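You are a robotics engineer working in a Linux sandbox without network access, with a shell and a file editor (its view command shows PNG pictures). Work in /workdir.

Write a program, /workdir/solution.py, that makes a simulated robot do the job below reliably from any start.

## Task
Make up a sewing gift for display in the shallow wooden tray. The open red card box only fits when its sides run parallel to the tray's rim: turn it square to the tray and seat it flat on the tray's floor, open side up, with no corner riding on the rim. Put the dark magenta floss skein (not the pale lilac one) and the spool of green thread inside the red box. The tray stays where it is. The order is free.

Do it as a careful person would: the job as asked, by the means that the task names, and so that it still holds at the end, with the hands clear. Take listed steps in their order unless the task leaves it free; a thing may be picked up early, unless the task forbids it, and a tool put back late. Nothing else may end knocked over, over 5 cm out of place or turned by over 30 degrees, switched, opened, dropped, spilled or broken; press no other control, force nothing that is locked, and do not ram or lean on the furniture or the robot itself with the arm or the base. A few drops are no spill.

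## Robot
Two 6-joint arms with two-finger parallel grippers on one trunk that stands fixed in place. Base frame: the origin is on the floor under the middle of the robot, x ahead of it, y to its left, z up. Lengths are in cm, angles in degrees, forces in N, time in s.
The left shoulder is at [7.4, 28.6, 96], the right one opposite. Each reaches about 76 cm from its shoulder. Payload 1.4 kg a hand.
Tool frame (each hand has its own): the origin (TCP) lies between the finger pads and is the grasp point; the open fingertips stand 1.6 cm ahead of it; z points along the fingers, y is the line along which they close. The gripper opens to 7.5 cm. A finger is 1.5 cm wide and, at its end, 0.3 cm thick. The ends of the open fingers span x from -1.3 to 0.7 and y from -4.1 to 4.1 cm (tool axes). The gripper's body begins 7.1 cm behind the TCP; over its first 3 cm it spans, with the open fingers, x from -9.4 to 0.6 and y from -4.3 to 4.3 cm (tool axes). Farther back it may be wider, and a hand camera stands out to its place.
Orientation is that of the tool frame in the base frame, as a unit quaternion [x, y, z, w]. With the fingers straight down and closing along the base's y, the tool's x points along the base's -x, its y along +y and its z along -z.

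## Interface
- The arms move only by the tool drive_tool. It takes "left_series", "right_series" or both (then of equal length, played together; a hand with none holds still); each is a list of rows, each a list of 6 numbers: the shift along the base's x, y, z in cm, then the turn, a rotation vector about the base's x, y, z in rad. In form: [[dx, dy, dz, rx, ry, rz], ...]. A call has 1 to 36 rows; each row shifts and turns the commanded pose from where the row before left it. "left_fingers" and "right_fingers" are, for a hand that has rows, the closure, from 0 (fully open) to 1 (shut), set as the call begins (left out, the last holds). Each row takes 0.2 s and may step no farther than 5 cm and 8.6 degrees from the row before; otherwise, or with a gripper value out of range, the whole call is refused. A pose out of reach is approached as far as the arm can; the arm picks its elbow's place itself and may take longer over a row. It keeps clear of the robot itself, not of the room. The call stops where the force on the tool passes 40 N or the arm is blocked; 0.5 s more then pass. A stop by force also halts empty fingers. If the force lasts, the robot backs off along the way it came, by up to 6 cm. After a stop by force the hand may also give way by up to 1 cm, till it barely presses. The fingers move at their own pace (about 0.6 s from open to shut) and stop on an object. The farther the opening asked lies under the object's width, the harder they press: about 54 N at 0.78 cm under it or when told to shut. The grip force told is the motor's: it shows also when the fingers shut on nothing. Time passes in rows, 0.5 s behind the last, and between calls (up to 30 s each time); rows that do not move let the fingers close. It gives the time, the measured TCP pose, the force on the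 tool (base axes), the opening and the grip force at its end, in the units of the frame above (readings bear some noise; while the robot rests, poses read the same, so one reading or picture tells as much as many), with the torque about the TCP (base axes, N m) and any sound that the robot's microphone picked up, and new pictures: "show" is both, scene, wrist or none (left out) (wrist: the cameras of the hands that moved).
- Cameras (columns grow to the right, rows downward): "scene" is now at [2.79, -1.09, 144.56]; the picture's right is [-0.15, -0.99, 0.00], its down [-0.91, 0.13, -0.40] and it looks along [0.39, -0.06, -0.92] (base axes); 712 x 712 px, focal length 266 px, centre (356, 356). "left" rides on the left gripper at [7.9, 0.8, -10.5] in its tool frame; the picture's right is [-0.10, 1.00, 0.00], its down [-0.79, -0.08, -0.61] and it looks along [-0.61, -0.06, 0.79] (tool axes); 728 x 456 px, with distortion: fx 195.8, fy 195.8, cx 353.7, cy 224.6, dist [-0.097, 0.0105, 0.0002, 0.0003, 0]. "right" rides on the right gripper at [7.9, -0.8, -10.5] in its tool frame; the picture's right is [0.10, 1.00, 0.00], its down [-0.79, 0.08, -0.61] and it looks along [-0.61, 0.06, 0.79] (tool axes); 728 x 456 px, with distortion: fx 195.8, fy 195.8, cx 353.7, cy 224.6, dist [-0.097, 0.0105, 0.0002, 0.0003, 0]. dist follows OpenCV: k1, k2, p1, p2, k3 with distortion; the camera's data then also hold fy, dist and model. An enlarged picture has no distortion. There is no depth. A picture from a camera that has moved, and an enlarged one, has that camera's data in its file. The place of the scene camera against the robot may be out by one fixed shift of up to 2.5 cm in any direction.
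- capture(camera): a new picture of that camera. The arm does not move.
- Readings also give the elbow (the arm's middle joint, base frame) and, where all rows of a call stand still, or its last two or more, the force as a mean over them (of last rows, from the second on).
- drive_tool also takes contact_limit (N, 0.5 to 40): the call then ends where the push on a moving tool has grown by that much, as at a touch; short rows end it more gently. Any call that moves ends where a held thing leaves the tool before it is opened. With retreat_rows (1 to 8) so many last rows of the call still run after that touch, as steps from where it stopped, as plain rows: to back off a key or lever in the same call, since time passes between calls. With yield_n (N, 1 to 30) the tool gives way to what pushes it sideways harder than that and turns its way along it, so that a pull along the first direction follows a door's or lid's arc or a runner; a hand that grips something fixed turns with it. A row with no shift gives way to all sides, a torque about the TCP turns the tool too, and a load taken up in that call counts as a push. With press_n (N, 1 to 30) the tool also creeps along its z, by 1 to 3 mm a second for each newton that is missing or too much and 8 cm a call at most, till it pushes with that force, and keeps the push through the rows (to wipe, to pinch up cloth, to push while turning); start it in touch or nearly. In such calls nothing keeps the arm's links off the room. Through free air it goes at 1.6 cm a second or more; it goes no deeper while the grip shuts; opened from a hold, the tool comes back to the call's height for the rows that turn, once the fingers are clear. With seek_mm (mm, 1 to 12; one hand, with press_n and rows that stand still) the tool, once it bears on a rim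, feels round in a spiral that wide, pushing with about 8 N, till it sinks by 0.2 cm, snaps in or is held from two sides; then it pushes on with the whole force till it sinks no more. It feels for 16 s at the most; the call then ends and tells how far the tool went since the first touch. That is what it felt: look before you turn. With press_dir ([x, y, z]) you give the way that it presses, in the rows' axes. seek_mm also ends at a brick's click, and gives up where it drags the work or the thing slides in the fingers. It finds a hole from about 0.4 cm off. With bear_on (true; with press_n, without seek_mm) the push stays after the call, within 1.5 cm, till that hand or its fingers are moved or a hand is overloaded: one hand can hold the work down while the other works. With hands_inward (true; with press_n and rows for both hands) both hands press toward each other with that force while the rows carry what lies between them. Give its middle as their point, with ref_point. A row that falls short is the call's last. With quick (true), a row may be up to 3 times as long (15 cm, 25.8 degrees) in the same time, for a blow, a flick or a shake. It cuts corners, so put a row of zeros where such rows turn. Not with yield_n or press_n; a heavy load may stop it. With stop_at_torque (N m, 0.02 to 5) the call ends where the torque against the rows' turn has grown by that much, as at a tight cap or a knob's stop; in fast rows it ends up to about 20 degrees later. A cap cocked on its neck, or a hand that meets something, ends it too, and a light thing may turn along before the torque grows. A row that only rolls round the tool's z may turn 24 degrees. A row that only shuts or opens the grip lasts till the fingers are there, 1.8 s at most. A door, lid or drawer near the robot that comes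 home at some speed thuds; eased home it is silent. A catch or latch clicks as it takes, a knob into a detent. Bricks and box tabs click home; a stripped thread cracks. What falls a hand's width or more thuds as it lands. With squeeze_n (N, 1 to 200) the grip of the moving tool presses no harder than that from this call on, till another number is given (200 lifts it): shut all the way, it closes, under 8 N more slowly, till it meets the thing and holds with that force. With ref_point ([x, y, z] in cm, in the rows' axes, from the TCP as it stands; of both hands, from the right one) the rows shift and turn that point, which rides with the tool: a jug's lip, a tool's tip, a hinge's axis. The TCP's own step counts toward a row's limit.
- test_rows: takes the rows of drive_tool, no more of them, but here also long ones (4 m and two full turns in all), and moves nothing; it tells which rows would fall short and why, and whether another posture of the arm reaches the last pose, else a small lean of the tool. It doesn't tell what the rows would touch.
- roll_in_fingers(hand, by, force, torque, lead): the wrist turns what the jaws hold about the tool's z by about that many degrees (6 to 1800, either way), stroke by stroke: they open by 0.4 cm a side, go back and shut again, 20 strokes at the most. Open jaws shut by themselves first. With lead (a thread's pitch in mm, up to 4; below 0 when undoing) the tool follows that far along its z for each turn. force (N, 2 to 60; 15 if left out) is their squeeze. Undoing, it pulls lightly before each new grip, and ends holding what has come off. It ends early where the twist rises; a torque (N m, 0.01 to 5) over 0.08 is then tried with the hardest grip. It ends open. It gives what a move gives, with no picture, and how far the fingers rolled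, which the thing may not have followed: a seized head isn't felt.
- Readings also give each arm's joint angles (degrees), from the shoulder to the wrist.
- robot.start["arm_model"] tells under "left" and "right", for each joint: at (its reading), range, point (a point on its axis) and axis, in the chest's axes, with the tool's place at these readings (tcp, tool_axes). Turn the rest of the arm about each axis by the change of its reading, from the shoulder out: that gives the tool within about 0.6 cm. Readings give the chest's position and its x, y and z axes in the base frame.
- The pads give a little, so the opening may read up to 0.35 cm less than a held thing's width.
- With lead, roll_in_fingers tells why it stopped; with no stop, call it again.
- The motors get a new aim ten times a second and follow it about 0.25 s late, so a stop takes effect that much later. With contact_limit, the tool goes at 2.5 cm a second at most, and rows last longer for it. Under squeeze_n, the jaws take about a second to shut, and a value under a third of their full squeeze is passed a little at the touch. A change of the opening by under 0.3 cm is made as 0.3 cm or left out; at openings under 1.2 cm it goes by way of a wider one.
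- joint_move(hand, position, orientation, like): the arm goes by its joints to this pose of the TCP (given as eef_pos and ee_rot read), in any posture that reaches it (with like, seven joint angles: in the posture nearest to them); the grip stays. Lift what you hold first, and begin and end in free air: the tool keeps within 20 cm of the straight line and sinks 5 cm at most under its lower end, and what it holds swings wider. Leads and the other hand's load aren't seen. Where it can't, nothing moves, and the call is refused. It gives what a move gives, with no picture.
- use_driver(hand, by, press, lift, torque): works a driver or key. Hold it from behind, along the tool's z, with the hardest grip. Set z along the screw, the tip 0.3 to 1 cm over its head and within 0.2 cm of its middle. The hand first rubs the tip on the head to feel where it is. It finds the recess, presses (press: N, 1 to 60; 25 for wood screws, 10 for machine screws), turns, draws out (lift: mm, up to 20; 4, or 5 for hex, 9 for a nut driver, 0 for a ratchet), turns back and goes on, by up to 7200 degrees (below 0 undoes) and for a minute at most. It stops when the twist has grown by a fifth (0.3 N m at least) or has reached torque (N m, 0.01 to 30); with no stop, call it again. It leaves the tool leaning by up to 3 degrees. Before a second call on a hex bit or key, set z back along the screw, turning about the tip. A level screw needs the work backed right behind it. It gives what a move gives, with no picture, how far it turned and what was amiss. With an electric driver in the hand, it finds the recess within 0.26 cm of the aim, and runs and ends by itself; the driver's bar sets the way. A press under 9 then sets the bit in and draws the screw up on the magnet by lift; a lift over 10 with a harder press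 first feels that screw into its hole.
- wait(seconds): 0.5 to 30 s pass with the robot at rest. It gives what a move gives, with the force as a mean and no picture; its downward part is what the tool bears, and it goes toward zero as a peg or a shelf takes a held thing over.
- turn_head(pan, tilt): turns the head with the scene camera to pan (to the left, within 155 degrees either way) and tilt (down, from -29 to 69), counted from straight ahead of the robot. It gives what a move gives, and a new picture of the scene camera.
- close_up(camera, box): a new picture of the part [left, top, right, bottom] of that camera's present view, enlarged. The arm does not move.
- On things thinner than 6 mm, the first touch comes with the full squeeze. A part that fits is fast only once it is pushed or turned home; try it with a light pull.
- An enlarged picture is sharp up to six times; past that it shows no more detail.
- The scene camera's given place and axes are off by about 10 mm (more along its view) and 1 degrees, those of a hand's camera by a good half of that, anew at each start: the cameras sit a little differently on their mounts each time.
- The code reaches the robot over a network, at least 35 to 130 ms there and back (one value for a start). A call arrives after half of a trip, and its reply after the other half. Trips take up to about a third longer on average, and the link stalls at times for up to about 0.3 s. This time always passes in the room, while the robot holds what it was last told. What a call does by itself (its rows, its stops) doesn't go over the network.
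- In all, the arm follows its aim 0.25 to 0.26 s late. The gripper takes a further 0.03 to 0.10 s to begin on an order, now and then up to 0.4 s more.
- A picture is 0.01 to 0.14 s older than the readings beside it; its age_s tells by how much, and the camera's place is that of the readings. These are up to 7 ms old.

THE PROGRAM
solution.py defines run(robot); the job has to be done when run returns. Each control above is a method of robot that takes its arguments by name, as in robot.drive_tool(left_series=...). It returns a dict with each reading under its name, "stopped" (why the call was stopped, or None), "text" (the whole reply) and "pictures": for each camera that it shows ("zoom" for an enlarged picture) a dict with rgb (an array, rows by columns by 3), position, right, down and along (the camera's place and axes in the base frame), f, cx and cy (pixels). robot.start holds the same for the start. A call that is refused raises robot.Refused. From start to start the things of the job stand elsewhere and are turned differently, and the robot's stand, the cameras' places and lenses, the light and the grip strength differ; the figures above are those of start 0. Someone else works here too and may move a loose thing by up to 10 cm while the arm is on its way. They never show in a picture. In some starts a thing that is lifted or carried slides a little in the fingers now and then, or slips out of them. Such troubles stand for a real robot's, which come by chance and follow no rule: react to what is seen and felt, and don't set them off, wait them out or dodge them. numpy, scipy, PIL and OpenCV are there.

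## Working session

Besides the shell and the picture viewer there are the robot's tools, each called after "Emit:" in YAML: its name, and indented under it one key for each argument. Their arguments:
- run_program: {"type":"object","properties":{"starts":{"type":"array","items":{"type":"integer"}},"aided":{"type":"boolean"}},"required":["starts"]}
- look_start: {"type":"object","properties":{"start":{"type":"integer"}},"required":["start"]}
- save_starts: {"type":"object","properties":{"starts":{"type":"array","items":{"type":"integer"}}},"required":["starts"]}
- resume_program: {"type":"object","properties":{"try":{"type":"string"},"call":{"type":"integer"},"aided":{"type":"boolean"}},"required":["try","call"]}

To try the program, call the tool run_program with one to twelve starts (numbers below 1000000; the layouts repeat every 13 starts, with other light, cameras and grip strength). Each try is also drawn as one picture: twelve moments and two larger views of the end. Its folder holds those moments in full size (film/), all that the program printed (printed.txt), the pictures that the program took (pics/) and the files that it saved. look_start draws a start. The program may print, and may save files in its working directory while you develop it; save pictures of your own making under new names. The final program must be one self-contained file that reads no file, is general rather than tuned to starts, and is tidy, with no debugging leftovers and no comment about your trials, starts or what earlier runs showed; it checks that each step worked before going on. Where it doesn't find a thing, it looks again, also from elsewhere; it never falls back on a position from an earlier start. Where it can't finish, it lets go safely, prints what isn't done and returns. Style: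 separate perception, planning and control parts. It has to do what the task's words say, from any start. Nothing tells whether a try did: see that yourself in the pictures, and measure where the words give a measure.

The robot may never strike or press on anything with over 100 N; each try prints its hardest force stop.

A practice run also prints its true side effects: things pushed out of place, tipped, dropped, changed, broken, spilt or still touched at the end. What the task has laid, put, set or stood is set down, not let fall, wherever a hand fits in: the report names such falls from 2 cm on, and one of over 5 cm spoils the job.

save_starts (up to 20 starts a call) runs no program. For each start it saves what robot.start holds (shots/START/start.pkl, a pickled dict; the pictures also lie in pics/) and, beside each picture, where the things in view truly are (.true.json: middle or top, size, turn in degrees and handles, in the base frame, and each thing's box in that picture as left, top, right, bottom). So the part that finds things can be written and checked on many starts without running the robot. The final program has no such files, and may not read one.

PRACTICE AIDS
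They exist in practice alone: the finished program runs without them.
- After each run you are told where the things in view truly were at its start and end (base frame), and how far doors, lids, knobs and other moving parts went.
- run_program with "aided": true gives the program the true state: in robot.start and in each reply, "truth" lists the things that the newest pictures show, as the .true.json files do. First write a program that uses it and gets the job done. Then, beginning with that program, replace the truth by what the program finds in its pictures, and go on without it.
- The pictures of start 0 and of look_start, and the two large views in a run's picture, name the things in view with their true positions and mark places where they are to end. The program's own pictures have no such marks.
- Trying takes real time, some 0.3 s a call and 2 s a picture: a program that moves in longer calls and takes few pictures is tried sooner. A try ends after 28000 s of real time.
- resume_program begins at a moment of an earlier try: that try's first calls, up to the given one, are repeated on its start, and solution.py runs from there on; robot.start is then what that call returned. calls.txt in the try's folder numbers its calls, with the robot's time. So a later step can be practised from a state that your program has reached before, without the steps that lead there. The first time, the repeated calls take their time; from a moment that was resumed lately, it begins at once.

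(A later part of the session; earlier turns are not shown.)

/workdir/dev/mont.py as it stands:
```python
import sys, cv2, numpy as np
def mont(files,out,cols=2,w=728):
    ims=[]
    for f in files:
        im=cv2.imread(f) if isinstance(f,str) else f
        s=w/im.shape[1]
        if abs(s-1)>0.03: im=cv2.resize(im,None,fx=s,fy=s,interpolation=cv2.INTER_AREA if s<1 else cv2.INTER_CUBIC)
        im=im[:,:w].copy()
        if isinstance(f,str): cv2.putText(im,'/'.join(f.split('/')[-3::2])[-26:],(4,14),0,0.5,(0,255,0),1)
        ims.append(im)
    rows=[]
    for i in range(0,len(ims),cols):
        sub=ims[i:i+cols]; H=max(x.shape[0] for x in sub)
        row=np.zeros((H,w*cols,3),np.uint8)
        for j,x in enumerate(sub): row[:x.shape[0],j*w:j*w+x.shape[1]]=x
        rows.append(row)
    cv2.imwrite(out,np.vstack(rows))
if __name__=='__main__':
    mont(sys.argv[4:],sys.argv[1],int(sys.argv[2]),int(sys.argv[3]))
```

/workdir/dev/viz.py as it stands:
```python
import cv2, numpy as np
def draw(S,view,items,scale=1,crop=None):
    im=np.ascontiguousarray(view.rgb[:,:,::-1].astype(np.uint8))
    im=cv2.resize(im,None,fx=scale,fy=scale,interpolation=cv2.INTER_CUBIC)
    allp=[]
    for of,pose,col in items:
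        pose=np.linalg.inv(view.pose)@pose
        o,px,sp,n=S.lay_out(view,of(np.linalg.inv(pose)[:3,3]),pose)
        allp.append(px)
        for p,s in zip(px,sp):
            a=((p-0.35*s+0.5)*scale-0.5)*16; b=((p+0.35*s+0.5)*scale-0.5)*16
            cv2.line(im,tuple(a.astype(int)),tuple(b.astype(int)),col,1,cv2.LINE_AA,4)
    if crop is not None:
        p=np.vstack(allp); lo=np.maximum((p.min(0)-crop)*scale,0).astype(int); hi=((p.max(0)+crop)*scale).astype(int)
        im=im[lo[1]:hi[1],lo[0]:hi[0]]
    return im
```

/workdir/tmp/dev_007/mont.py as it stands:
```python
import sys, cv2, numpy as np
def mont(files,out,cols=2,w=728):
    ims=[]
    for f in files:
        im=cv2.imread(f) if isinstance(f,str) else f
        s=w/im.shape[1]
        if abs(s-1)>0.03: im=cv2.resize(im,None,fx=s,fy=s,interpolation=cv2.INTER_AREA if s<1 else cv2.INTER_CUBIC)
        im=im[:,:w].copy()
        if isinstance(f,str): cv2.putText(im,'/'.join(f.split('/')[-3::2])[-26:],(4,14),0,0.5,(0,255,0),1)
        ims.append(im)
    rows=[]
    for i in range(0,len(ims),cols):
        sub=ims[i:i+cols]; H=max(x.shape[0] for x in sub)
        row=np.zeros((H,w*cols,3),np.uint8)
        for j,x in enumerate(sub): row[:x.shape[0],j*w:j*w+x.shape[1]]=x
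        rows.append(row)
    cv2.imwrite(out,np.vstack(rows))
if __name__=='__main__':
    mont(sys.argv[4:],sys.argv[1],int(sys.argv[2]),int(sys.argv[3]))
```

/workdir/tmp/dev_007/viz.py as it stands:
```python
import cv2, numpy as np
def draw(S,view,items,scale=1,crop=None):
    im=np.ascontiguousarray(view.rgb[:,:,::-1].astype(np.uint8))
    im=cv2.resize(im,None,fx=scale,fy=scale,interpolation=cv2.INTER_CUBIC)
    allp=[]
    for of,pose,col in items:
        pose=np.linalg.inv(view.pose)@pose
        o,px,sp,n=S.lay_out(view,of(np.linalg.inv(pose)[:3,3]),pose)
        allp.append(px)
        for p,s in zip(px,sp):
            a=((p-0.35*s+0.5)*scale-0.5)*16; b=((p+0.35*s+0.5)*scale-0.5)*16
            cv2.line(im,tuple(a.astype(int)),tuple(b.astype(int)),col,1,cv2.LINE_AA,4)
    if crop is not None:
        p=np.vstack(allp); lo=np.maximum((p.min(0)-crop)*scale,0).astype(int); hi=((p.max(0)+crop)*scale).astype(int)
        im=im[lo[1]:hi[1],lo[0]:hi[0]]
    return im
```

View /workdir/tmp/a.png

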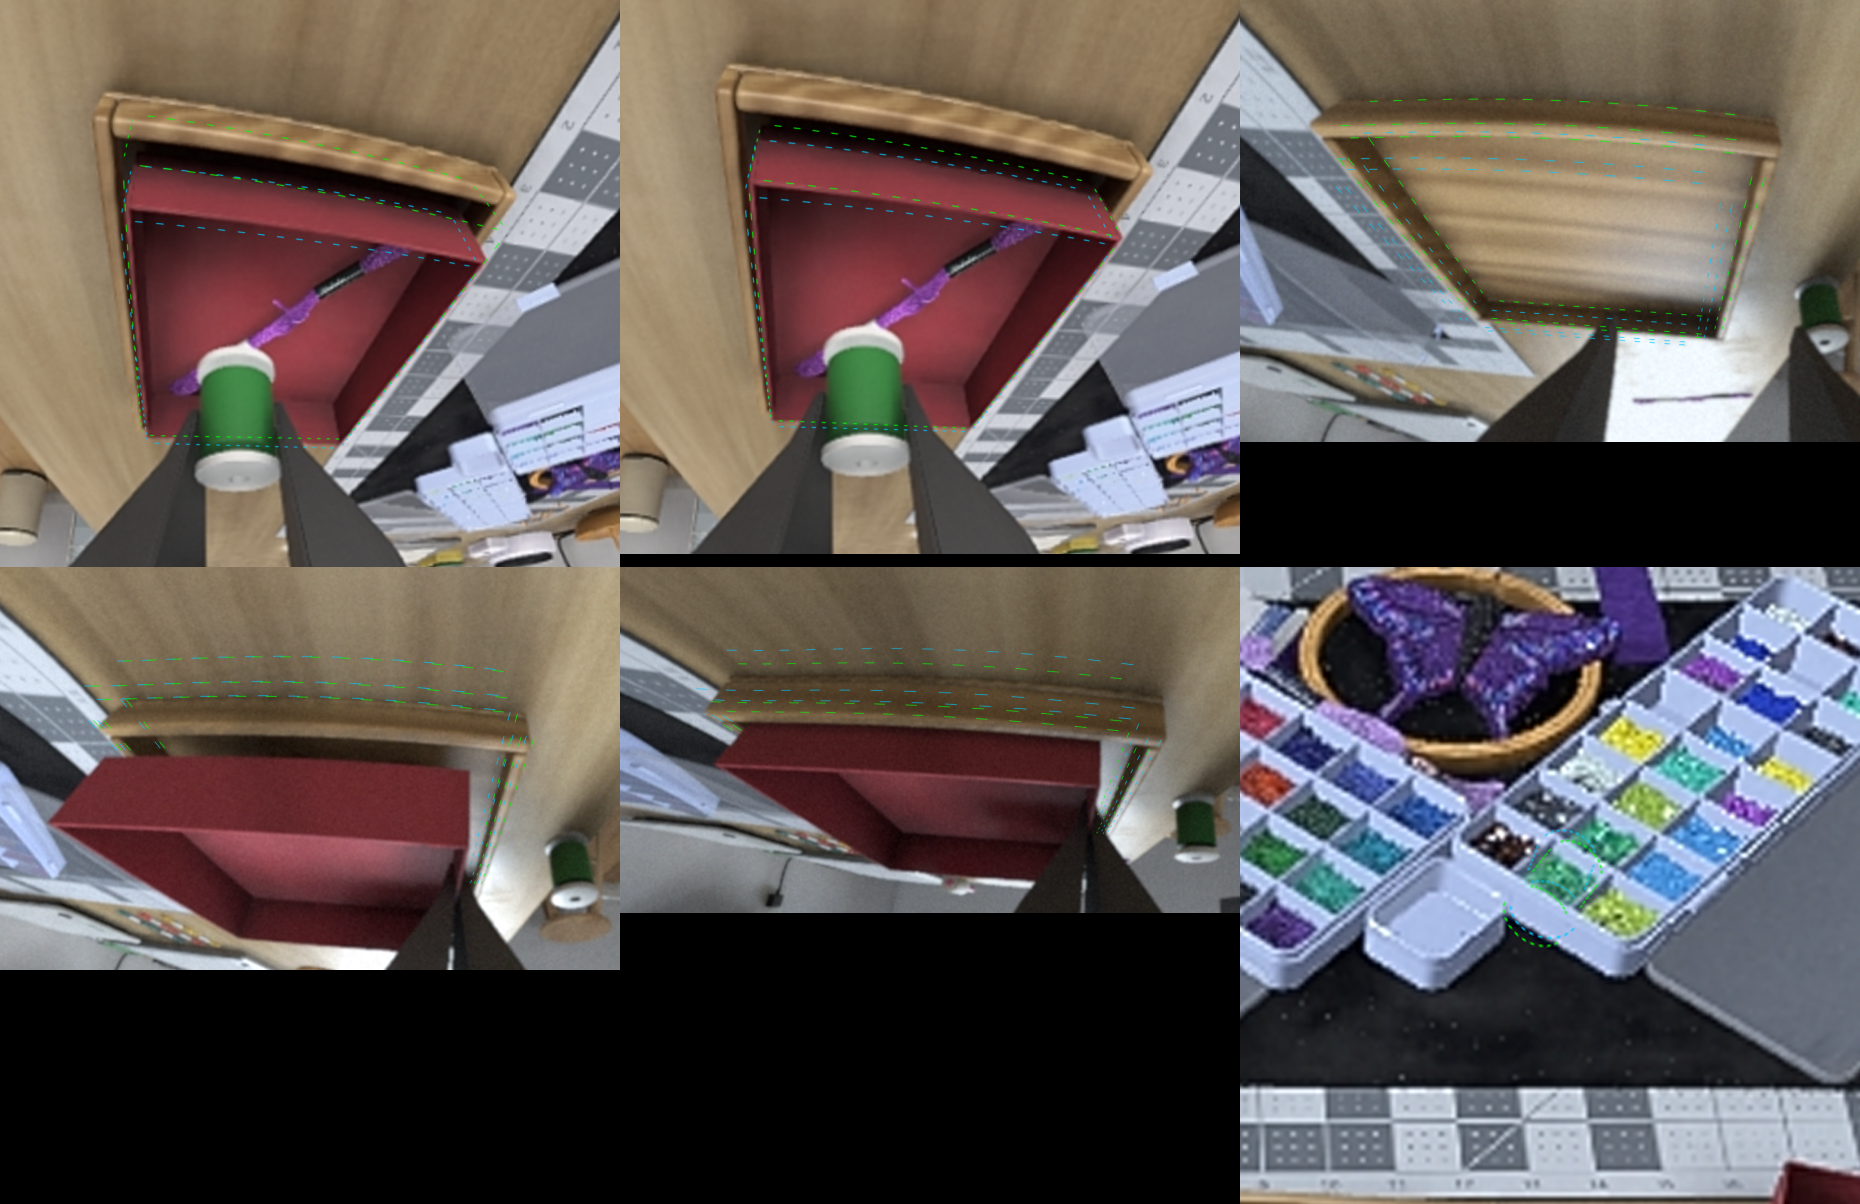

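```bash
cd /workdir; sed -n '/#17 /,/#58 /p' runs/008_start4/trace.txt | cut -c1-125 | grep -v "capture\|aim"; python3 dev/replay.py runs/008_start4 24 | grep "sight_tray" | awk '{print $3,$5,$6,$7,$8,$9,$10,$11,$12,$13}' | tr '\n' ';' | cut -c1-1800
```

```text
      #17 close_up right
right errors [ 1.91 -0.6  -0.08] [0.1  0.74 3.82]
plan box 1.997092879597591 [  7.42   2.55   2.81 113.44 113.44 -25.15]
      #18 t32 r d[ 1.14 22.05  1.25] r[  3.9 -15.1  26.9] -> [47.5  -1.59 99.21] F[-5.7 -3.7 -2.9] w7.50 
      #20 t38 r d[  0.79   3.13 -10.31] r[-4.7  2.1 58.1] -> [48.43  1.57 89.08] F[-7.1 -4.2 -1.3] w7.50 
      #22 t43 r d[ 0.08  0.1  -4.5 ] r[-0.1 -0.5 -0. ] -> [48.58  1.65 84.61] F[1.8 0.7 2.4] w7.50 
      #24 t46 r d[0. 0. 4.] r[-0. -0. -0.] -> [48.75  1.7  88.78] F[-3.1 -2.3 -2.2] w7.50 
      #25 t53 r d[  2.74 -17.05  -1.5 ] r[   1.6    0.5 -140. ] -> [ 51.66 -15.27  88.15] F[-0.9  1.2 -1. ] w3.61 
      #27 t57 r d[-0.34 -0.15 -4.92] r[ 0.7 -0.1 -1. ] -> [ 51.27 -15.38  83.21] F[3.2 1.3 0.3] w3.61 
      #29 t60 r d[ 0.14 -0.02 -3.98] r[-0.   0.2 -0. ] -> [ 51.55 -15.41  79.33] F[0.2 0.9 2.2] w3.61 
      #31 t63 r d[0. 0. 0.] r[0. 0. 0.] -> [ 51.53 -15.46  79.22] F[-1.9  0.   2.6] w0.05 
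      #32 t66 r d[0.   0.   3.66] r[ 0.  0. -0.] -> [ 51.5  -15.43  82.49] F[-0.4  0.3 -2.4] w0.05 
      #34 t74 r d[-3.01 18.25  0.36] r[ -1.1  -1.3 140.3] -> [48.57  2.68 83.04] F[-5.4 -4.4 -0.2] w0.05 
   in seat [ 0.1  -0.9   3.57  0.32 -0.11  0.01] tray 27 0.36 [57.35  3.46 76.46  0.53] held [ 0.02 -0.18 -0.19 -0.5   0.2  -
      #36 t77 r d[ 0.11 -0.58 -0.19] r[ 9.3  0.  -0. ] -> [48.52  2.18 82.65] F[ 5.2  2.6 -2. ] w0.05 
      #37 t78 r d[ 0.16 -0.08  0.2 ] r[ 0.2 -0.4 -0.1] -> [48.55  2.09 82.71] F[-1.5  1.1 -2.6] w0.05 
      #38 t80 r d[0.13 0.01 0.14] r[ 0.1 -0.2  0. ] -> [48.73  2.05 82.91] F[-1.  -0.1 -2.5] w0.05 
   in seat [-0.1  -0.66  3.83 -9.18  0.05 -0.49] tray 25 0.43 [57.98  3.31 76.43  0.38] held [ 0.01 -0.2  -0.11 -0.15  0.13 -
      #40 t83 r d[-0.07 -0.01 -2.1 ] r[-0.2  0.   0.5] -> [48.84  2.3  81.4 ] F[-0.8  0.2  1.7] w0.05 
      #41 t84 r d[-0.18 -0.26 -0.59] r[-0.5  0.8 -0. ] -> [48.74  2.05 80.77] F[-0.9  0.5  1.6] w0.05 
      #42 t86 r d[-0.08 -0.01  0.04] r[-0.3  0.3 -0.3] -> [48.71  2.05 80.72] F[ 0.9  0.9 -0.5] w0.05 
   in seat [ 0.31 -0.13  1.65 -8.88  0.02  0.64] tray 34 0.53 [57.95  4.1  76.45  0.55] held [ 0.   -0.16 -0.15 -0.41  0.2  -
      #44 t87 r d[ 0.28 -0.04  0.06] r[ 0.1  0.1 -0.6] -> [48.81  2.04 80.67] F[-6.  -2.5 -0.3] w0.05 
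      #45 t89 r d[ 0.18 -0.03  0.11] r[ 0.1 -0.  -0.3] -> [48.96  1.97 80.77] F[-7.3 -2.9  0. ] w0.05 
   in seat [ 0.14  0.31  1.61 -9.05 -0.2   0.15] tray 34 0.55 [58.06  4.38 76.46  0.33] held [ 0.03 -0.16 -0.1  -0.18  0.09 -
      #47 t91 r d[ 0.12  0.36 -0.21] r[-3.  -0.2 -0.2] -> [49.24  2.19 80.58] F[0.3 0.4 0. ] w0.05 
      #48 t92 r d[-0.16  0.14 -0.02] r[-0.3  0.1  0.4] -> [49.06  2.25 80.48] F[-4.6 -3.2 -0.3] w0.05 
      #49 t94 r d[0.02 0.08 0.08] r[0.4 0.  0.3] -> [49.16  2.27 80.54] F[-1.2 -1.  -1. ] w0.05 
   in seat [-0.09  0.21  1.27 -5.77 -0.23  0.54] tray 33 0.62 [58.06  4.35 76.46 -0.46] held [ 0.04 -0.17 -0.17 -0.37  0.16 -
      #51 t95 r d[-0.12  0.37 -0.33] r[-2.8 -0.2 -0.5] -> [49.01  2.63 80.25] F[-7.4 -5.4  0. ] w0.05 
   in seat [-0.02  0.14  0.85 -3.13 -0.33  0.37] tray 33 0.51 [57.98  4.5  76.46 -0.59] held [ 0.02 -0.17 -0.17 -0.43  0.19 -
      #53 t98 r d[-0.05  0.23 -0.5 ] r[-3.1 -0.3 -0.4] -> [49.03  2.95 79.88] F[-5.5 -4.4  0.1] w0.05 
      #54 t100 r d[-0.07 -0.09 -0.5 ] r[-0.1  0.1 -0.2] -> [49.03  2.98 79.79] F[-1.5 -2.9  1.9] w0.05 
      #55 t101 r d[-0.07 -0.12 -0.5 ] r[-0.2  0.3 -0. ] -> [49.12  2.9  79.77] F[3.7 1.3 4. ] w0.05 
   in seat [-0.08 -0.04  0.32 -0.16  0.25  0.07] tray 35 0.6 [58.04  4.37 76.46 -0.75] held [ 0.04 -0.14 -0.19 -0.61  0.25 -0
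      #57 t104 r d[0. 0. 0.] r[0. 0. 0.] -> [48.88  2.7  79.03] F[0.3 0.  1.7] w1.24 
      #58 t107 r d[0.   0.   9.47] r[-0. -0. -0.] -> [49.18  2.85 88.82] F[-1.7 -1.8 -1.3] w1.24 
#19 102 0.73 [-0.14 0.18 0.14 0.28 0.14 0.1 ];#19 103 0.74 [ 1.31 1.64 0.23 -0.01 0.32 0.07];#19 103 0.74 [1.32 0.16 0.19 0.13 0.26 0.09] ;#19 101 0.73 [ 1.35 -1.31 0.14 0.31 0.2 0.12];#19 102 0.73 [-0.17 1.66 0.19 0.12 0.19 0.07] ;#19 102 0.73 [-0.14 0.18 0.14 0.28 0.14 0.1 ];#19 102 0.73 [-0.13 -1.29 0.09 0.46 0.09 0.13] ;#19 101 0.73 [-1.63 1.68 0.13 0.26 0.07 0.08] ;#19 101 0.73 [-1.62 0.2 0.09 0.43 0.02 0.11] ;#19 102 0.73 [-1.59 -1.27 0.03 0.62 -0.04 0.14] ;#21 90 0.67 [ 0.69 0.1 -0.37 -0.27 -0.63 0.03];#21 98 0.72 [ 1.95 1.5 -0.17 -0.47 -1.14 -0.09];#21 96 0.7 [ 1.95 0.01 -0.18 -0.32 -1.18 -0.06];#21 97 0.71 [ 1.96 -1.47 -0.19 -0.27 -1.24 -0.06];#21 100 0.73 [ 0.47 1.5 -0.19 -0.48 -1.13 -0.11];#21 90 0.67 [ 0.69 0.1 -0.37 -0.27 -0.63 0.03];#21 87 0.65 [ 0.69 -1.39 -0.38 -0.22 -0.72 0.03];#21 88 0.65 [-0.62 1.66 -0.49 -0.05 -0.05 0.3 ];#21 88 0.65 [-0.62 0.17 -0.5 0.01 -0.11 0.28] ;#21 86 0.63 [-0.61 -1.31 -0.51 0.07 -0.18 0.24] ;#23 89 0.64 [ 0.05 0.04 0.02 0.34 -0.12 -0.1;#23 94 0.67 [ 1.55 1.52 0.04 0.3 -0.01 -0.06];#23 91 0.65 [ 1.55 0.04 0.02 0.32 -0.13 -0.09];#23 88 0.63 [ 1.55 -1.45 0.01 0.38 -0.21 -0.11];#23 95 0.69 [ 0.05 1.52 0.04 0.28 -0. -0.07];#23 89 0.64 [ 0.05 0.04 0.02 0.34 -0.12 -0.1;#23 83 0.66 [ 0.33 -1.31 -0.15 0.7 0.29 0.22];#23 85 0.68 [-1.17 1.64 -0.13 0.52 0.5 0.24] ;#23 84 0.68 [-1.16 0.16 -0.14 0.55 0.44 0.2 ];#23 85 0.69 [-1.17 -1.32 -0.15 0.66 0.33 0.21] ;
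```

```bash
cd /workdir; cat dev/build.sh; wc -l dev/p*.py; cat dev/p1_base.py dev/p2_fit.py
```

```text
#!/bin/bash
cd /workdir; cat dev/p[1-9]_*.py > dev/sol.py
if [ "$1" = final ]; then cp dev/sol.py solution.py; else cat dev/sol.py dev/harness.py > solution.py; fi
python3 -c "import ast;ast.parse(open('/workdir/solution.py').read())" && python3 -m pyflakes dev/sol.py 2>/dev/null; wc -l dev/sol.py
  152 dev/p1_base.py
  335 dev/p2_fit.py
  376 dev/p3_find.py
   89 dev/p4_arm.py
  166 dev/p5_plan.py
  426 dev/p6_control.py
 1544 total
"""Make up a sewing gift: seat the red card box in the wooden tray, then lay the
magenta skein and stand the spool of green thread in it.

Lengths are in cm and angles in degrees; a pose is a 4 x 4 matrix. The file has
four parts: geometry, perception, planning and control.
"""
from collections import Counter
from contextlib import suppress
from copy import copy
from dataclasses import dataclass
from functools import cached_property
from itertools import product

import cv2
import numpy as np
from scipy import ndimage
from scipy.optimize import least_squares
from scipy.spatial import cKDTree
from scipy.spatial.transform import Rotation

# The things. Each has its origin in the middle of its foot, x along its length.
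BOX = np.array([15.0, 13.0, 3.5])
BOX_WALL = 0.15
TRAY = np.array([19.0, 15.0, 2.2])
TRAY_WALL, TRAY_FLOOR = 0.8, 0.3
RIM_WIDTH, RIM_HEIGHT, RIM_CREASE = 0.53, 2.1, 0.45  # as the rounded rim looks
SPOOL_HEIGHT, SPOOL_RADIUS, FLANGE = 4.3, 1.42, 0.2
THREAD_RADIUS, THREAD_END = 1.23, 0.65
SKEIN_LENGTH, SKEIN_WIDTH, SKEIN_HEIGHT = 16.3, 1.3, 0.9

MAGENTA_DEPTH = 1.5  # the least ratio of red and blue to green in the dark skein

# The part of the bench that is searched: x from, to and y from, to.
WORK_AREA = np.array([[28.0, 76.0], [-56.0, 56.0]])

# The gripper, in its tool frame.
FULL_OPENING = 7.5
FINGER_END = np.array([0.05, 0.0, 1.42])    # middle of the edge that ends a finger
FINGER_CORNER = np.array([0.65, 0.17, 0.85])  # as the hand camera sees it; y counts from the pad
HAND_CAMERA = np.array([8.5, 0.0, -11.2])
FRICTION = np.array([0.15, 0.7, 0.25, 0.12, 0.28, 0.15])  # how far each joint trails its command
TRUNK_FRONT = 24.0  # the hand camera stays ahead of this x while the hand is low

# How the things are handled.
OPENINGS = {"box": (3.6, 1.3), "skein": (3.8, 2.6), "spool": (6.0, 4.2)}  # to take a thing, and to leave it
LEAST_WIDTH = {"box": -1.0, "skein": 0.1, "spool": 1.6}  # the opening while a thing is held
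SQUEEZE = {"box": 200, "skein": 25, "spool": 25}  # N
GUARD = 20.0      # N of push that end a move near the things
BOX_BITE = 2.0    # how deep the fingers reach down the box's wall
SPOOL_BITE = 1.2  # how far above the spool's foot they end
VANTAGE = 21.0    # how far above a thing the hand gets an overview of it
HOVER = 6.0       # how far above a grip the hand stops to look
TIPPING = 9.0     # the box's slant as it enters the tray
DIAGONAL = 39.8   # the skein's angle to the box's length
HEAD_TILT = 55.0
GOES = 5          # how often the robot sets about one thing
STILL = [0.0] * 6

TASKS = {"box": "the red box is not seated in the tray",
         "skein": "the magenta skein is not in the box",
         "spool": "the spool of green thread is not in the box"}


class Trouble(Exception):
    """A step did not go as planned."""


# ----------------------------------------------------------------------------
# Geometry
# ----------------------------------------------------------------------------

def shift(x=0.0, y=0.0, z=0.0):
    pose = np.eye(4)
    pose[:3, 3] = x, y, z
    return pose


def turn(x=0.0, y=0.0, z=0.0):
    """The pose turned by the rotation vector (x, y, z)."""
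    pose = np.eye(4)
    pose[:3, :3] = Rotation.from_rotvec([x, y, z], degrees=True).as_matrix()
    return pose


def nudge(step):
    """The pose for a shift (first three numbers) and a turn (last three)."""
    return shift(*step[:3]) @ turn(*step[3:])


def step_of(pose):
    return np.r_[pose[:3, 3], Rotation.from_matrix(pose[:3, :3]).as_rotvec(degrees=True)]


def raised(pose, height):
    return shift(z=height) @ pose


def inverse(pose):
    return np.linalg.inv(pose)


def carry(pose, points):
    return np.asarray(points, float) @ pose[:3, :3].T + pose[:3, 3]


def unit(vectors):
    return vectors / np.maximum(np.linalg.norm(vectors, axis=-1, keepdims=True), 1e-9)


def heading(pose):
    return np.degrees(np.arctan2(pose[1, 0], pose[0, 0]))


def lean(pose):
    return np.degrees(np.arccos(np.clip(pose[2, 2], -1, 1)))


def wrap(angle, period=360.0):
    return (angle + period / 2) % period - period / 2


def level(pose, height):
    """The pose stood upright at this height."""
    return shift(pose[0, 3], pose[1, 3], height) @ turn(z=heading(pose))


def is_lying(pose):
    return abs(pose[2, 2]) < 0.7


def corners(size):
    """The eight corners of a block that stands on its origin."""
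    return np.array(list(product((-0.5, 0.5), (-0.5, 0.5), (0.0, 1.0)))) * size


def ring(size, height):
    """Points round a rectangle at a height."""
    loop = np.array([[-1, -1], [1, -1], [1, 1], [-1, 1], [-1, -1]]) * size[:2] / 2
    points = np.concatenate([np.linspace(a, b, 24) for a, b in zip(loop, loop[1:])])
    return np.column_stack([points, np.full(len(points), height)])


# Points on each thing, for keeping clear of it.
SURFACES = {
    "tray": ring(TRAY - TRAY_WALL, TRAY[2]),
    "box": np.vstack([ring(BOX, BOX[2] * part) for part in (0.4, 0.7, 1.0)]),
    "skein": np.vstack([ring(np.array([SKEIN_LENGTH, SKEIN_WIDTH]), SKEIN_HEIGHT * part) for part in (0.4, 0.9)]),
    "spool": np.array([[SPOOL_RADIUS * np.cos(angle), SPOOL_RADIUS * np.sin(angle), height]
                       for angle in np.radians(range(0, 360, 20)) for height in np.linspace(0, SPOOL_HEIGHT, 5)]),
}


# ----------------------------------------------------------------------------
# Perception: pictures
# ----------------------------------------------------------------------------

class View:
    """A picture with its lens and the camera's pose, both as the robot told it and as it is best known."""

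    def __init__(self, picture):
        self.rgb = np.asarray(picture["rgb"], np.float32)
        self.focal = np.array([picture["f"], picture.get("fy", picture["f"])], float)
        self.centre = np.array([picture["cx"], picture["cy"]], float) - 0.5
        self.dist = np.asarray(picture.get("dist", np.zeros(5)), float)
        self.size = np.array(self.rgb.shape[1::-1])
        axes = np.column_stack([picture[axis] for axis in ("right", "down", "along")])
        self.told = shift(*picture["position"])
        self.told[:3, :3] = Rotation.from_matrix(axes).as_matrix()
        self.pose = self.told

    def project(self, points):
        """Pixels of points given in the camera's frame."""
        depth = np.maximum(points[..., 2], 0.3)
        x, y = points[..., 0] / depth, points[..., 1] / depth
        k1, k2, p1, p2, k3 = self.dist
        r2 = x * x + y * y
        gain = 1 + r2 * (k1 + r2 * (k2 + r2 * k3))
        bent = np.stack([x * gain + 2 * p1 * x * y + p2 * (r2 + 2 * x * x),
                         y * gain + p1 * (r2 + 2 * y * y) + 2 * p2 * x * y], -1)
        return bent * self.focal + self.centre

    def pixels(self, points):
        """Pixels of points given in the world."""
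        return self.project(carry(inverse(self.pose), points))

    def rays(self, pixels):
        """Directions of pixels in the camera's frame, with a depth of one."""
        flat = ((np.asarray(pixels, float) - self.centre) / self.focal).reshape(-1, 1, 2)
        stop = (cv2.TERM_CRITERIA_COUNT, 30, 0)
        flat = cv2.undistortPointsIter(flat, np.eye(3), self.dist, None, None, stop)[:, 0]
        return np.column_stack([flat, np.ones(len(flat))])

    def on_plane(self, pixels, height):
        """Where the pixels' rays meet the level plane at this height."""
        rays = self.rays(pixels) @ self.pose[:3, :3].T
        reach = (height - self.pose[2, 3]) / np.minimum(rays[:, 2], -1e-3)
        return self.pose[:3, 3] + rays * reach[:, None]

    def shows(self, pixels, margin=2):
        return np.all((pixels >= margin) & (pixels < self.size - 1 - margin), axis=-1)

    @cached_property
    def smooth(self):
        return cv2.GaussianBlur(self.rgb, (0, 0), 0.7)

    @cached_property
    def colours(self):
        """Masks of the colours that tell the things apart."""
        r, g, b = np.moveaxis(self.smooth + 4, -1, 0)
        most, least = np.maximum(np.maximum(r, g), b), np.minimum(np.minimum(r, g), b)
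        masks = {
            "red": (r > 1.55 * g) & (b > 0.9 * g) & (r > 1.35 * b),
            "magenta": (r > 1.25 * g) & (b > 1.45 * g) & (b > 0.85 * r) & (b > 60),
            "green": (g > 1.25 * r) & (g > 1.2 * b),
            "grey": (most < 1.25 * least) & (most > 70),
            "black": (most < 1.3 * least + 4) & (most < 105),
            "wood": (r > 0.95 * g) & (g > 1.1 * b) & (r < 1.7 * g),
        }
        return {name: mask.astype(np.float32) for name, mask in masks.items()}


def sample(image, pixels):
    """The image's values at pixels of any shape."""
    rows = pixels.reshape(len(pixels), -1, 2).astype(np.float32)
    values = cv2.remap(image, rows[..., 0], rows[..., 1], cv2.INTER_LINEAR,
                       borderMode=cv2.BORDER_REPLICATE)
    return values.reshape(pixels.shape[:-1] + image.shape[2:])


# ----------------------------------------------------------------------------
# Perception: outlines of the things, as seen from an eye in the thing's frame
# ----------------------------------------------------------------------------

@dataclass
class Outline:
    """Short pieces of edge: their middles, half spans and ways out of the thing."""
    points: np.ndarray
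    spans: np.ndarray
    outward: np.ndarray
    colour: np.ndarray

    def __getitem__(self, chosen):
        return Outline(*(part[chosen] for part in vars(self).values()))

    def moved(self, pose):
        axes = pose[:3, :3].T
        return Outline(carry(pose, self.points), self.spans @ axes, self.outward @ axes, self.colour)

    @staticmethod
    def join(outlines):
        return Outline(*(np.concatenate(parts) for parts in zip(*(vars(o).values() for o in outlines))))

    @staticmethod
    def along(path, outward, colour):
        """The pieces between the successive points of a path."""
        points = (path[1:] + path[:-1]) / 2
        return Outline(points, (path[1:] - path[:-1]) / 2,
                       np.broadcast_to(outward, points.shape), np.full(len(points), colour))

    @staticmethod
    def straight(start, end, outward, colour, piece, trim=0.25):
        start, end = np.array(start, float), np.array(end, float)
        length, way = np.linalg.norm(end - start), unit(end - start)
        path = np.linspace(start + trim * way, end - trim * way, max(3, round(length / piece)) + 1)
        return Outline.along(path, outward, colour)


def hidden(points, eye, blocks):
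    """Which points lie behind one of the blocks, each given by two corners."""
    rays = eye - points
    rays = np.where(np.abs(rays) < 1e-6, 1e-6, rays)
    result = np.zeros(len(points), bool)
    for low, high in blocks:
        a, b = (np.array(low) - points) / rays, (np.array(high) - points) / rays
        enter, leave = np.minimum(a, b).max(1), np.maximum(a, b).min(1)
        result |= (leave > np.maximum(enter, 0)) & (enter < 1)
    return result


def walls(size, thickness, inset=0.0):
    """The four walls of an open box as blocks, each given by two corners."""
    blocks = []
    for k, side in product((0, 1), (-1, 1)):
        ends = np.array([-size / 2 + inset, size / 2 - inset])
        ends[:, k] = side * (size[k] / 2 - thickness + inset), side * (size[k] / 2 - inset)
        ends[:, 2] = 0, size[2] - inset
        blocks.append((ends.min(0), ends.max(0)))
    return blocks


def behind(outline_of, pose, blocks):
    """The outline less what the blocks hide; `pose` is the thing's pose among the blocks."""
    def visible(eye):
        outline = outline_of(eye)
        return outline[~hidden(carry(pose, outline.points), carry(pose, eye), blocks)]
    return visible


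def box_outline(eye):
    """The box's silhouette, and the lit top edge of each wall turned to the eye."""
    middle, axes, edges = np.array([0, 0, BOX[2] / 2]), np.eye(3), []
    for k, a, b in product(range(3), (-1, 1), (-1, 1)):
        first, second = a * axes[(k + 1) % 3], b * axes[(k + 2) % 3]
        out = first + second
        point, half = middle + out * BOX / 2, axes[k] * BOX / 2
        seen = [(eye - point) @ face > 0 for face in (first, second)]
        if seen[0] != seen[1]:
            edges.append(Outline.straight(point - half, point + half, out, "red", 0.7))
        elif all(seen) and out[2] > 0 and (eye - point) @ (out * [1, 1, 0]) > 3:
            edges.append(Outline.straight(point - half, point + half, -axes[2], "lip", 0.7))
    return Outline.join(edges)


def tray_outline(eye):
    """The two top edges of each bar of the rim, and the foot of each face turned to the eye."""
    up, edges = np.array([0.0, 0.0, 1.0]), []
    for k, side in product((0, 1), (-1, 1)):
        out = side * np.eye(3)[k]
        half = np.eye(3)[1 - k] * (TRAY[1 - k] / 2 - TRAY_WALL)
        for face, place, low in ((out, out * TRAY / 2, 0.05), (-out, out * (TRAY / 2 - RIM_WIDTH), RIM_CREASE)):
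            foot, brow = place + up * low, place + up * RIM_HEIGHT
            facing = unit(eye - brow) @ face
            edges.append(Outline.straight(brow - half, brow + half, face - up * (facing > 0), "wood", 1.2))
            if facing > 0.15:
                edges.append(Outline.straight(foot - half, foot + half, face, "wood", 1.2))
    outline = Outline.join(edges)
    return outline[~hidden(outline.points, eye, walls(TRAY * [1, 1, 0] + up * RIM_HEIGHT, RIM_WIDTH, 0.1))]


def spool_outline(eye):
    """The border of the thread, and the back of the flange that is turned to the eye."""
    toward = unit(np.array([eye[0], eye[1], 0.0]))
    across, up = np.array([-toward[1], toward[0], 0.0]), np.array([0.0, 0.0, 1.0])
    away = max(np.hypot(eye[0], eye[1]), SPOOL_RADIUS + 0.01)
    near, far = (SPOOL_HEIGHT, 0.0) if eye[2] > SPOOL_HEIGHT / 2 else (0.0, SPOOL_HEIGHT)
    inward, cosine, edges = np.sign(far - near), THREAD_RADIUS / away, []
    for side in (-1, 1):
        normal = toward * cosine + side * across * np.sqrt(1 - cosine ** 2)
        line = normal * THREAD_RADIUS
        edges.append(Outline.straight(line + up * (near + inward * 1.9), line + up * (far - inward * 0.7),
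                                      normal, "green", 0.3, trim=0))
    for radius, height, first, last, way, colour in (
            (SPOOL_RADIUS, near, 100, 260, -inward, "grey"),
            (SPOOL_RADIUS, near + inward * FLANGE, -42, 42, -inward, "green"),
            (THREAD_RADIUS, far - inward * THREAD_END, -65, 65, inward, "green")):
        angles = np.radians(np.linspace(first, last, 11))[:, None]
        ring = np.cos(angles) * toward + np.sin(angles) * across
        edges.append(Outline.along(ring * radius + up * height, way * up, colour))
    return Outline.join(edges)


# ----------------------------------------------------------------------------
# Perception: fitting an outline to a picture
# ----------------------------------------------------------------------------

# The colours which show that something else stands before an edge.
COVERS = {"red": ["black"], "lip": ["black"], "wood": ["black", "red", "magenta"]}


@dataclass
class Fit:
    """A pose, how many pieces of outline the picture bears out, and their share of those in sight."""
    pose: np.ndarray
    matched: int
    share: float

    def good(self, matched, share=0.6):
        return self.matched >= matched and self.share >= share


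def lay_out(view, outline, pose):
    """The pieces that fall into the picture, with their pixels and outward normals there."""
    points = carry(pose, outline.points)
    pixels = view.project(points)
    spans = view.project(carry(pose, outline.points + outline.spans)) - pixels
    normals = unit(spans[:, ::-1] * [1, -1])
    outward = view.project(carry(pose, outline.points + 0.05 * outline.outward)) - pixels
    normals *= np.where(np.sum(normals * outward, 1) < 0, -1, 1)[:, None]
    keep = view.shows(pixels, 4) & (points[:, 2] > 1)
    return outline[keep], pixels[keep], spans[keep], normals[keep]


def edge_strengths(view, outline, pixels, spans, normals, offsets):
    """How much each offset across each piece looks like its edge, and where something covers it."""
    across = pixels[:, None] + offsets[None, :, None] * normals[:, None]
    grid = across[:, :, None] + np.linspace(-0.9, 0.9, 7)[:, None] * spans[:, None, None]
    profile = sample(view.smooth, grid).mean(2) + 25
    slope = np.gradient(profile, offsets, axis=1) / ndimage.gaussian_filter1d(profile, 10, axis=1)
    grey = slope.mean(2, keepdims=True)
    strength = np.linalg.norm(grey + 3 * (slope - grey), axis=2)
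    inside, outside = across - 2.5 * normals[:, None], across + 2.5 * normals[:, None]
    covered, masks = np.zeros(strength.shape, bool), view.colours
    for colour in np.unique(outline.colour):
        rows = outline.colour == colour
        if colour == "lip":
            gate = sample(masks["red"], outside[rows]) * (grey[rows, :, 0] < 0)
        elif colour == "wood":
            gate = sample(masks["wood"], inside[rows])
        else:
            gate = sample(masks[colour], inside[rows]) * (1 - sample(masks[colour], outside[rows]))
        strength[rows] *= gate > 0.3
        for cover in COVERS.get(colour, ()):
            covered[rows] |= sample(masks[cover], inside[rows]) + sample(masks[cover], outside[rows]) > 0.5
    covered |= ~view.shows(across)
    return np.where(covered, 0, strength), covered


def match_edges(view, outline, pixels, spans, normals, search):
    """For each piece the offset of its likeliest edge, a weight, and whether it is in plain sight."""
    offsets = np.arange(-search - 1, search + 1.01, 0.5)
    strength, covered = edge_strengths(view, outline, pixels, spans, normals, offsets)
    before, middle, after = strength[:, :-2], strength[:, 1:-1], strength[:, 2:]
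    peak = (middle >= before) & (middle > after) & (before > 0) & (after > 0)
    score = peak * middle * np.exp(-0.5 * (offsets[1:-1] / search) ** 2)
    rows, best = np.arange(len(score)), score.argmax(1)
    a, b, c = before[rows, best], middle[rows, best], after[rows, best]
    offset = offsets[1:-1][best] + 0.25 * np.clip((a - c) / np.minimum(a - 2 * b + c, -1e-6), -1, 1)
    weight = np.clip((score[rows, best] - 0.02) / 0.08, 0, 1)
    return offset, weight, ~covered[:, len(offsets) // 2]


def slopes(function):
    """The change of a function of a pose step, per cm and per degree."""
    base = function(np.zeros(6))
    return np.column_stack([(function(0.01 * step) - base) / 0.01 for step in np.eye(6)])


def likeliest_pose(view, outline_of, guess, doubt):
    """Of many poses scattered round the guess, the one with the most edge under its outline.

    This settles which is which among faint edges that run side by side.
    """
    pose = inverse(view.pose) @ guess
    laid = lay_out(view, outline_of(inverse(pose)[:3, 3]), pose)
    outline, pixels, _, normals = laid
    if len(pixels) < 6:
        return guess
    slope = slopes(lambda step: np.sum(view.project(carry(pose @ nudge(step), outline.points)) * normals, 1))
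    reach = np.clip(3 * np.linalg.norm(slope * doubt, axis=1).max(), 4, 60)
    offsets = np.arange(-reach, reach, 0.5)
    strength = edge_strengths(view, *laid, offsets)[0]
    strength = np.pad(np.sqrt(np.maximum(strength, 0.015)), ((0, 0), (1, 1)))
    dice, steps = np.random.default_rng(0), np.zeros((1, 6))
    for scatter, slack in ((1.0, 5), (0.4, 5), (0.25, 3), (0.15, 3), (0.08, 1), (0.04, 1)):
        steps = np.vstack([steps, dice.choice(steps, 6000) + scatter * dice.normal(size=(6000, 6))])
        places = np.clip(np.round(2 * ((steps * doubt) @ slope.T + reach)).astype(int) + 1, 0, len(offsets) + 1)
        score = ndimage.maximum_filter1d(strength, slack, axis=1)[np.arange(len(pixels)), places].sum(1)
        steps = steps[np.argsort(0.15 * np.sum(steps ** 2, 1) - score)[:round(250 * scatter)]]
    return guess @ nudge(steps[0] * doubt)


def fit_outline(view, outline_of, guess, doubt, search=None):
    """Move a thing from its guessed pose in the world till its outline lies on the picture's edges.

    `doubt` is how far off the guess may be along and about the thing's own axes, and
    `search` how many pixels to each side plain edges are first looked for; without
    it, the fit begins at the likeliest pose.
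    """
    start = guess if search else likeliest_pose(view, outline_of, guess, np.asarray(doubt))
    pose, guess, search = inverse(view.pose) @ start, inverse(view.pose) @ guess, search or 2.5
    stiffness = np.diag(1 / np.square(doubt))
    for reach in [*np.geomspace(search, 2.5, 2 + round(np.log2(search))), 2]:
        laid = lay_out(view, outline_of(inverse(pose)[:3, 3]), pose)
        outline, pixels, _, normals = laid
        if len(pixels) < 6:
            return Fit(view.pose @ guess, 0, 0.0)
        offset, weight, plain = match_edges(view, *laid, reach)
        edge = pixels + offset[:, None] * normals

        def miss(step):
            return np.sum((view.project(carry(pose @ nudge(step), outline.points)) - edge) * normals, 1)

        slope = slopes(miss)
        for width in np.geomspace(reach, max(0.6, reach / 5), 4):
            error = miss(np.zeros(6))
            pull = slope.T * (weight / (1 + (error / width) ** 2) ** 2 / max(1.0, reach / 3) ** 2)
            drift = step_of(inverse(guess) @ pose)
            pose = pose @ nudge(np.linalg.solve(pull @ slope + stiffness, -pull @ error - stiffness @ drift))
    allowed = max(1.0, 0.07 * view.focal[0] / np.linalg.norm(pose[:3, 3]))
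    good = (np.abs(miss(np.zeros(6))) < allowed) & (weight > 0.1)
    return Fit(view.pose @ pose, int(good.sum()), float(good.sum() / max((plain | good).sum(), 1)))


def best_fit(fits):
    return max(fits, key=lambda fit: fit.matched * fit.share, default=Fit(np.eye(4), 0, 0.0))
```

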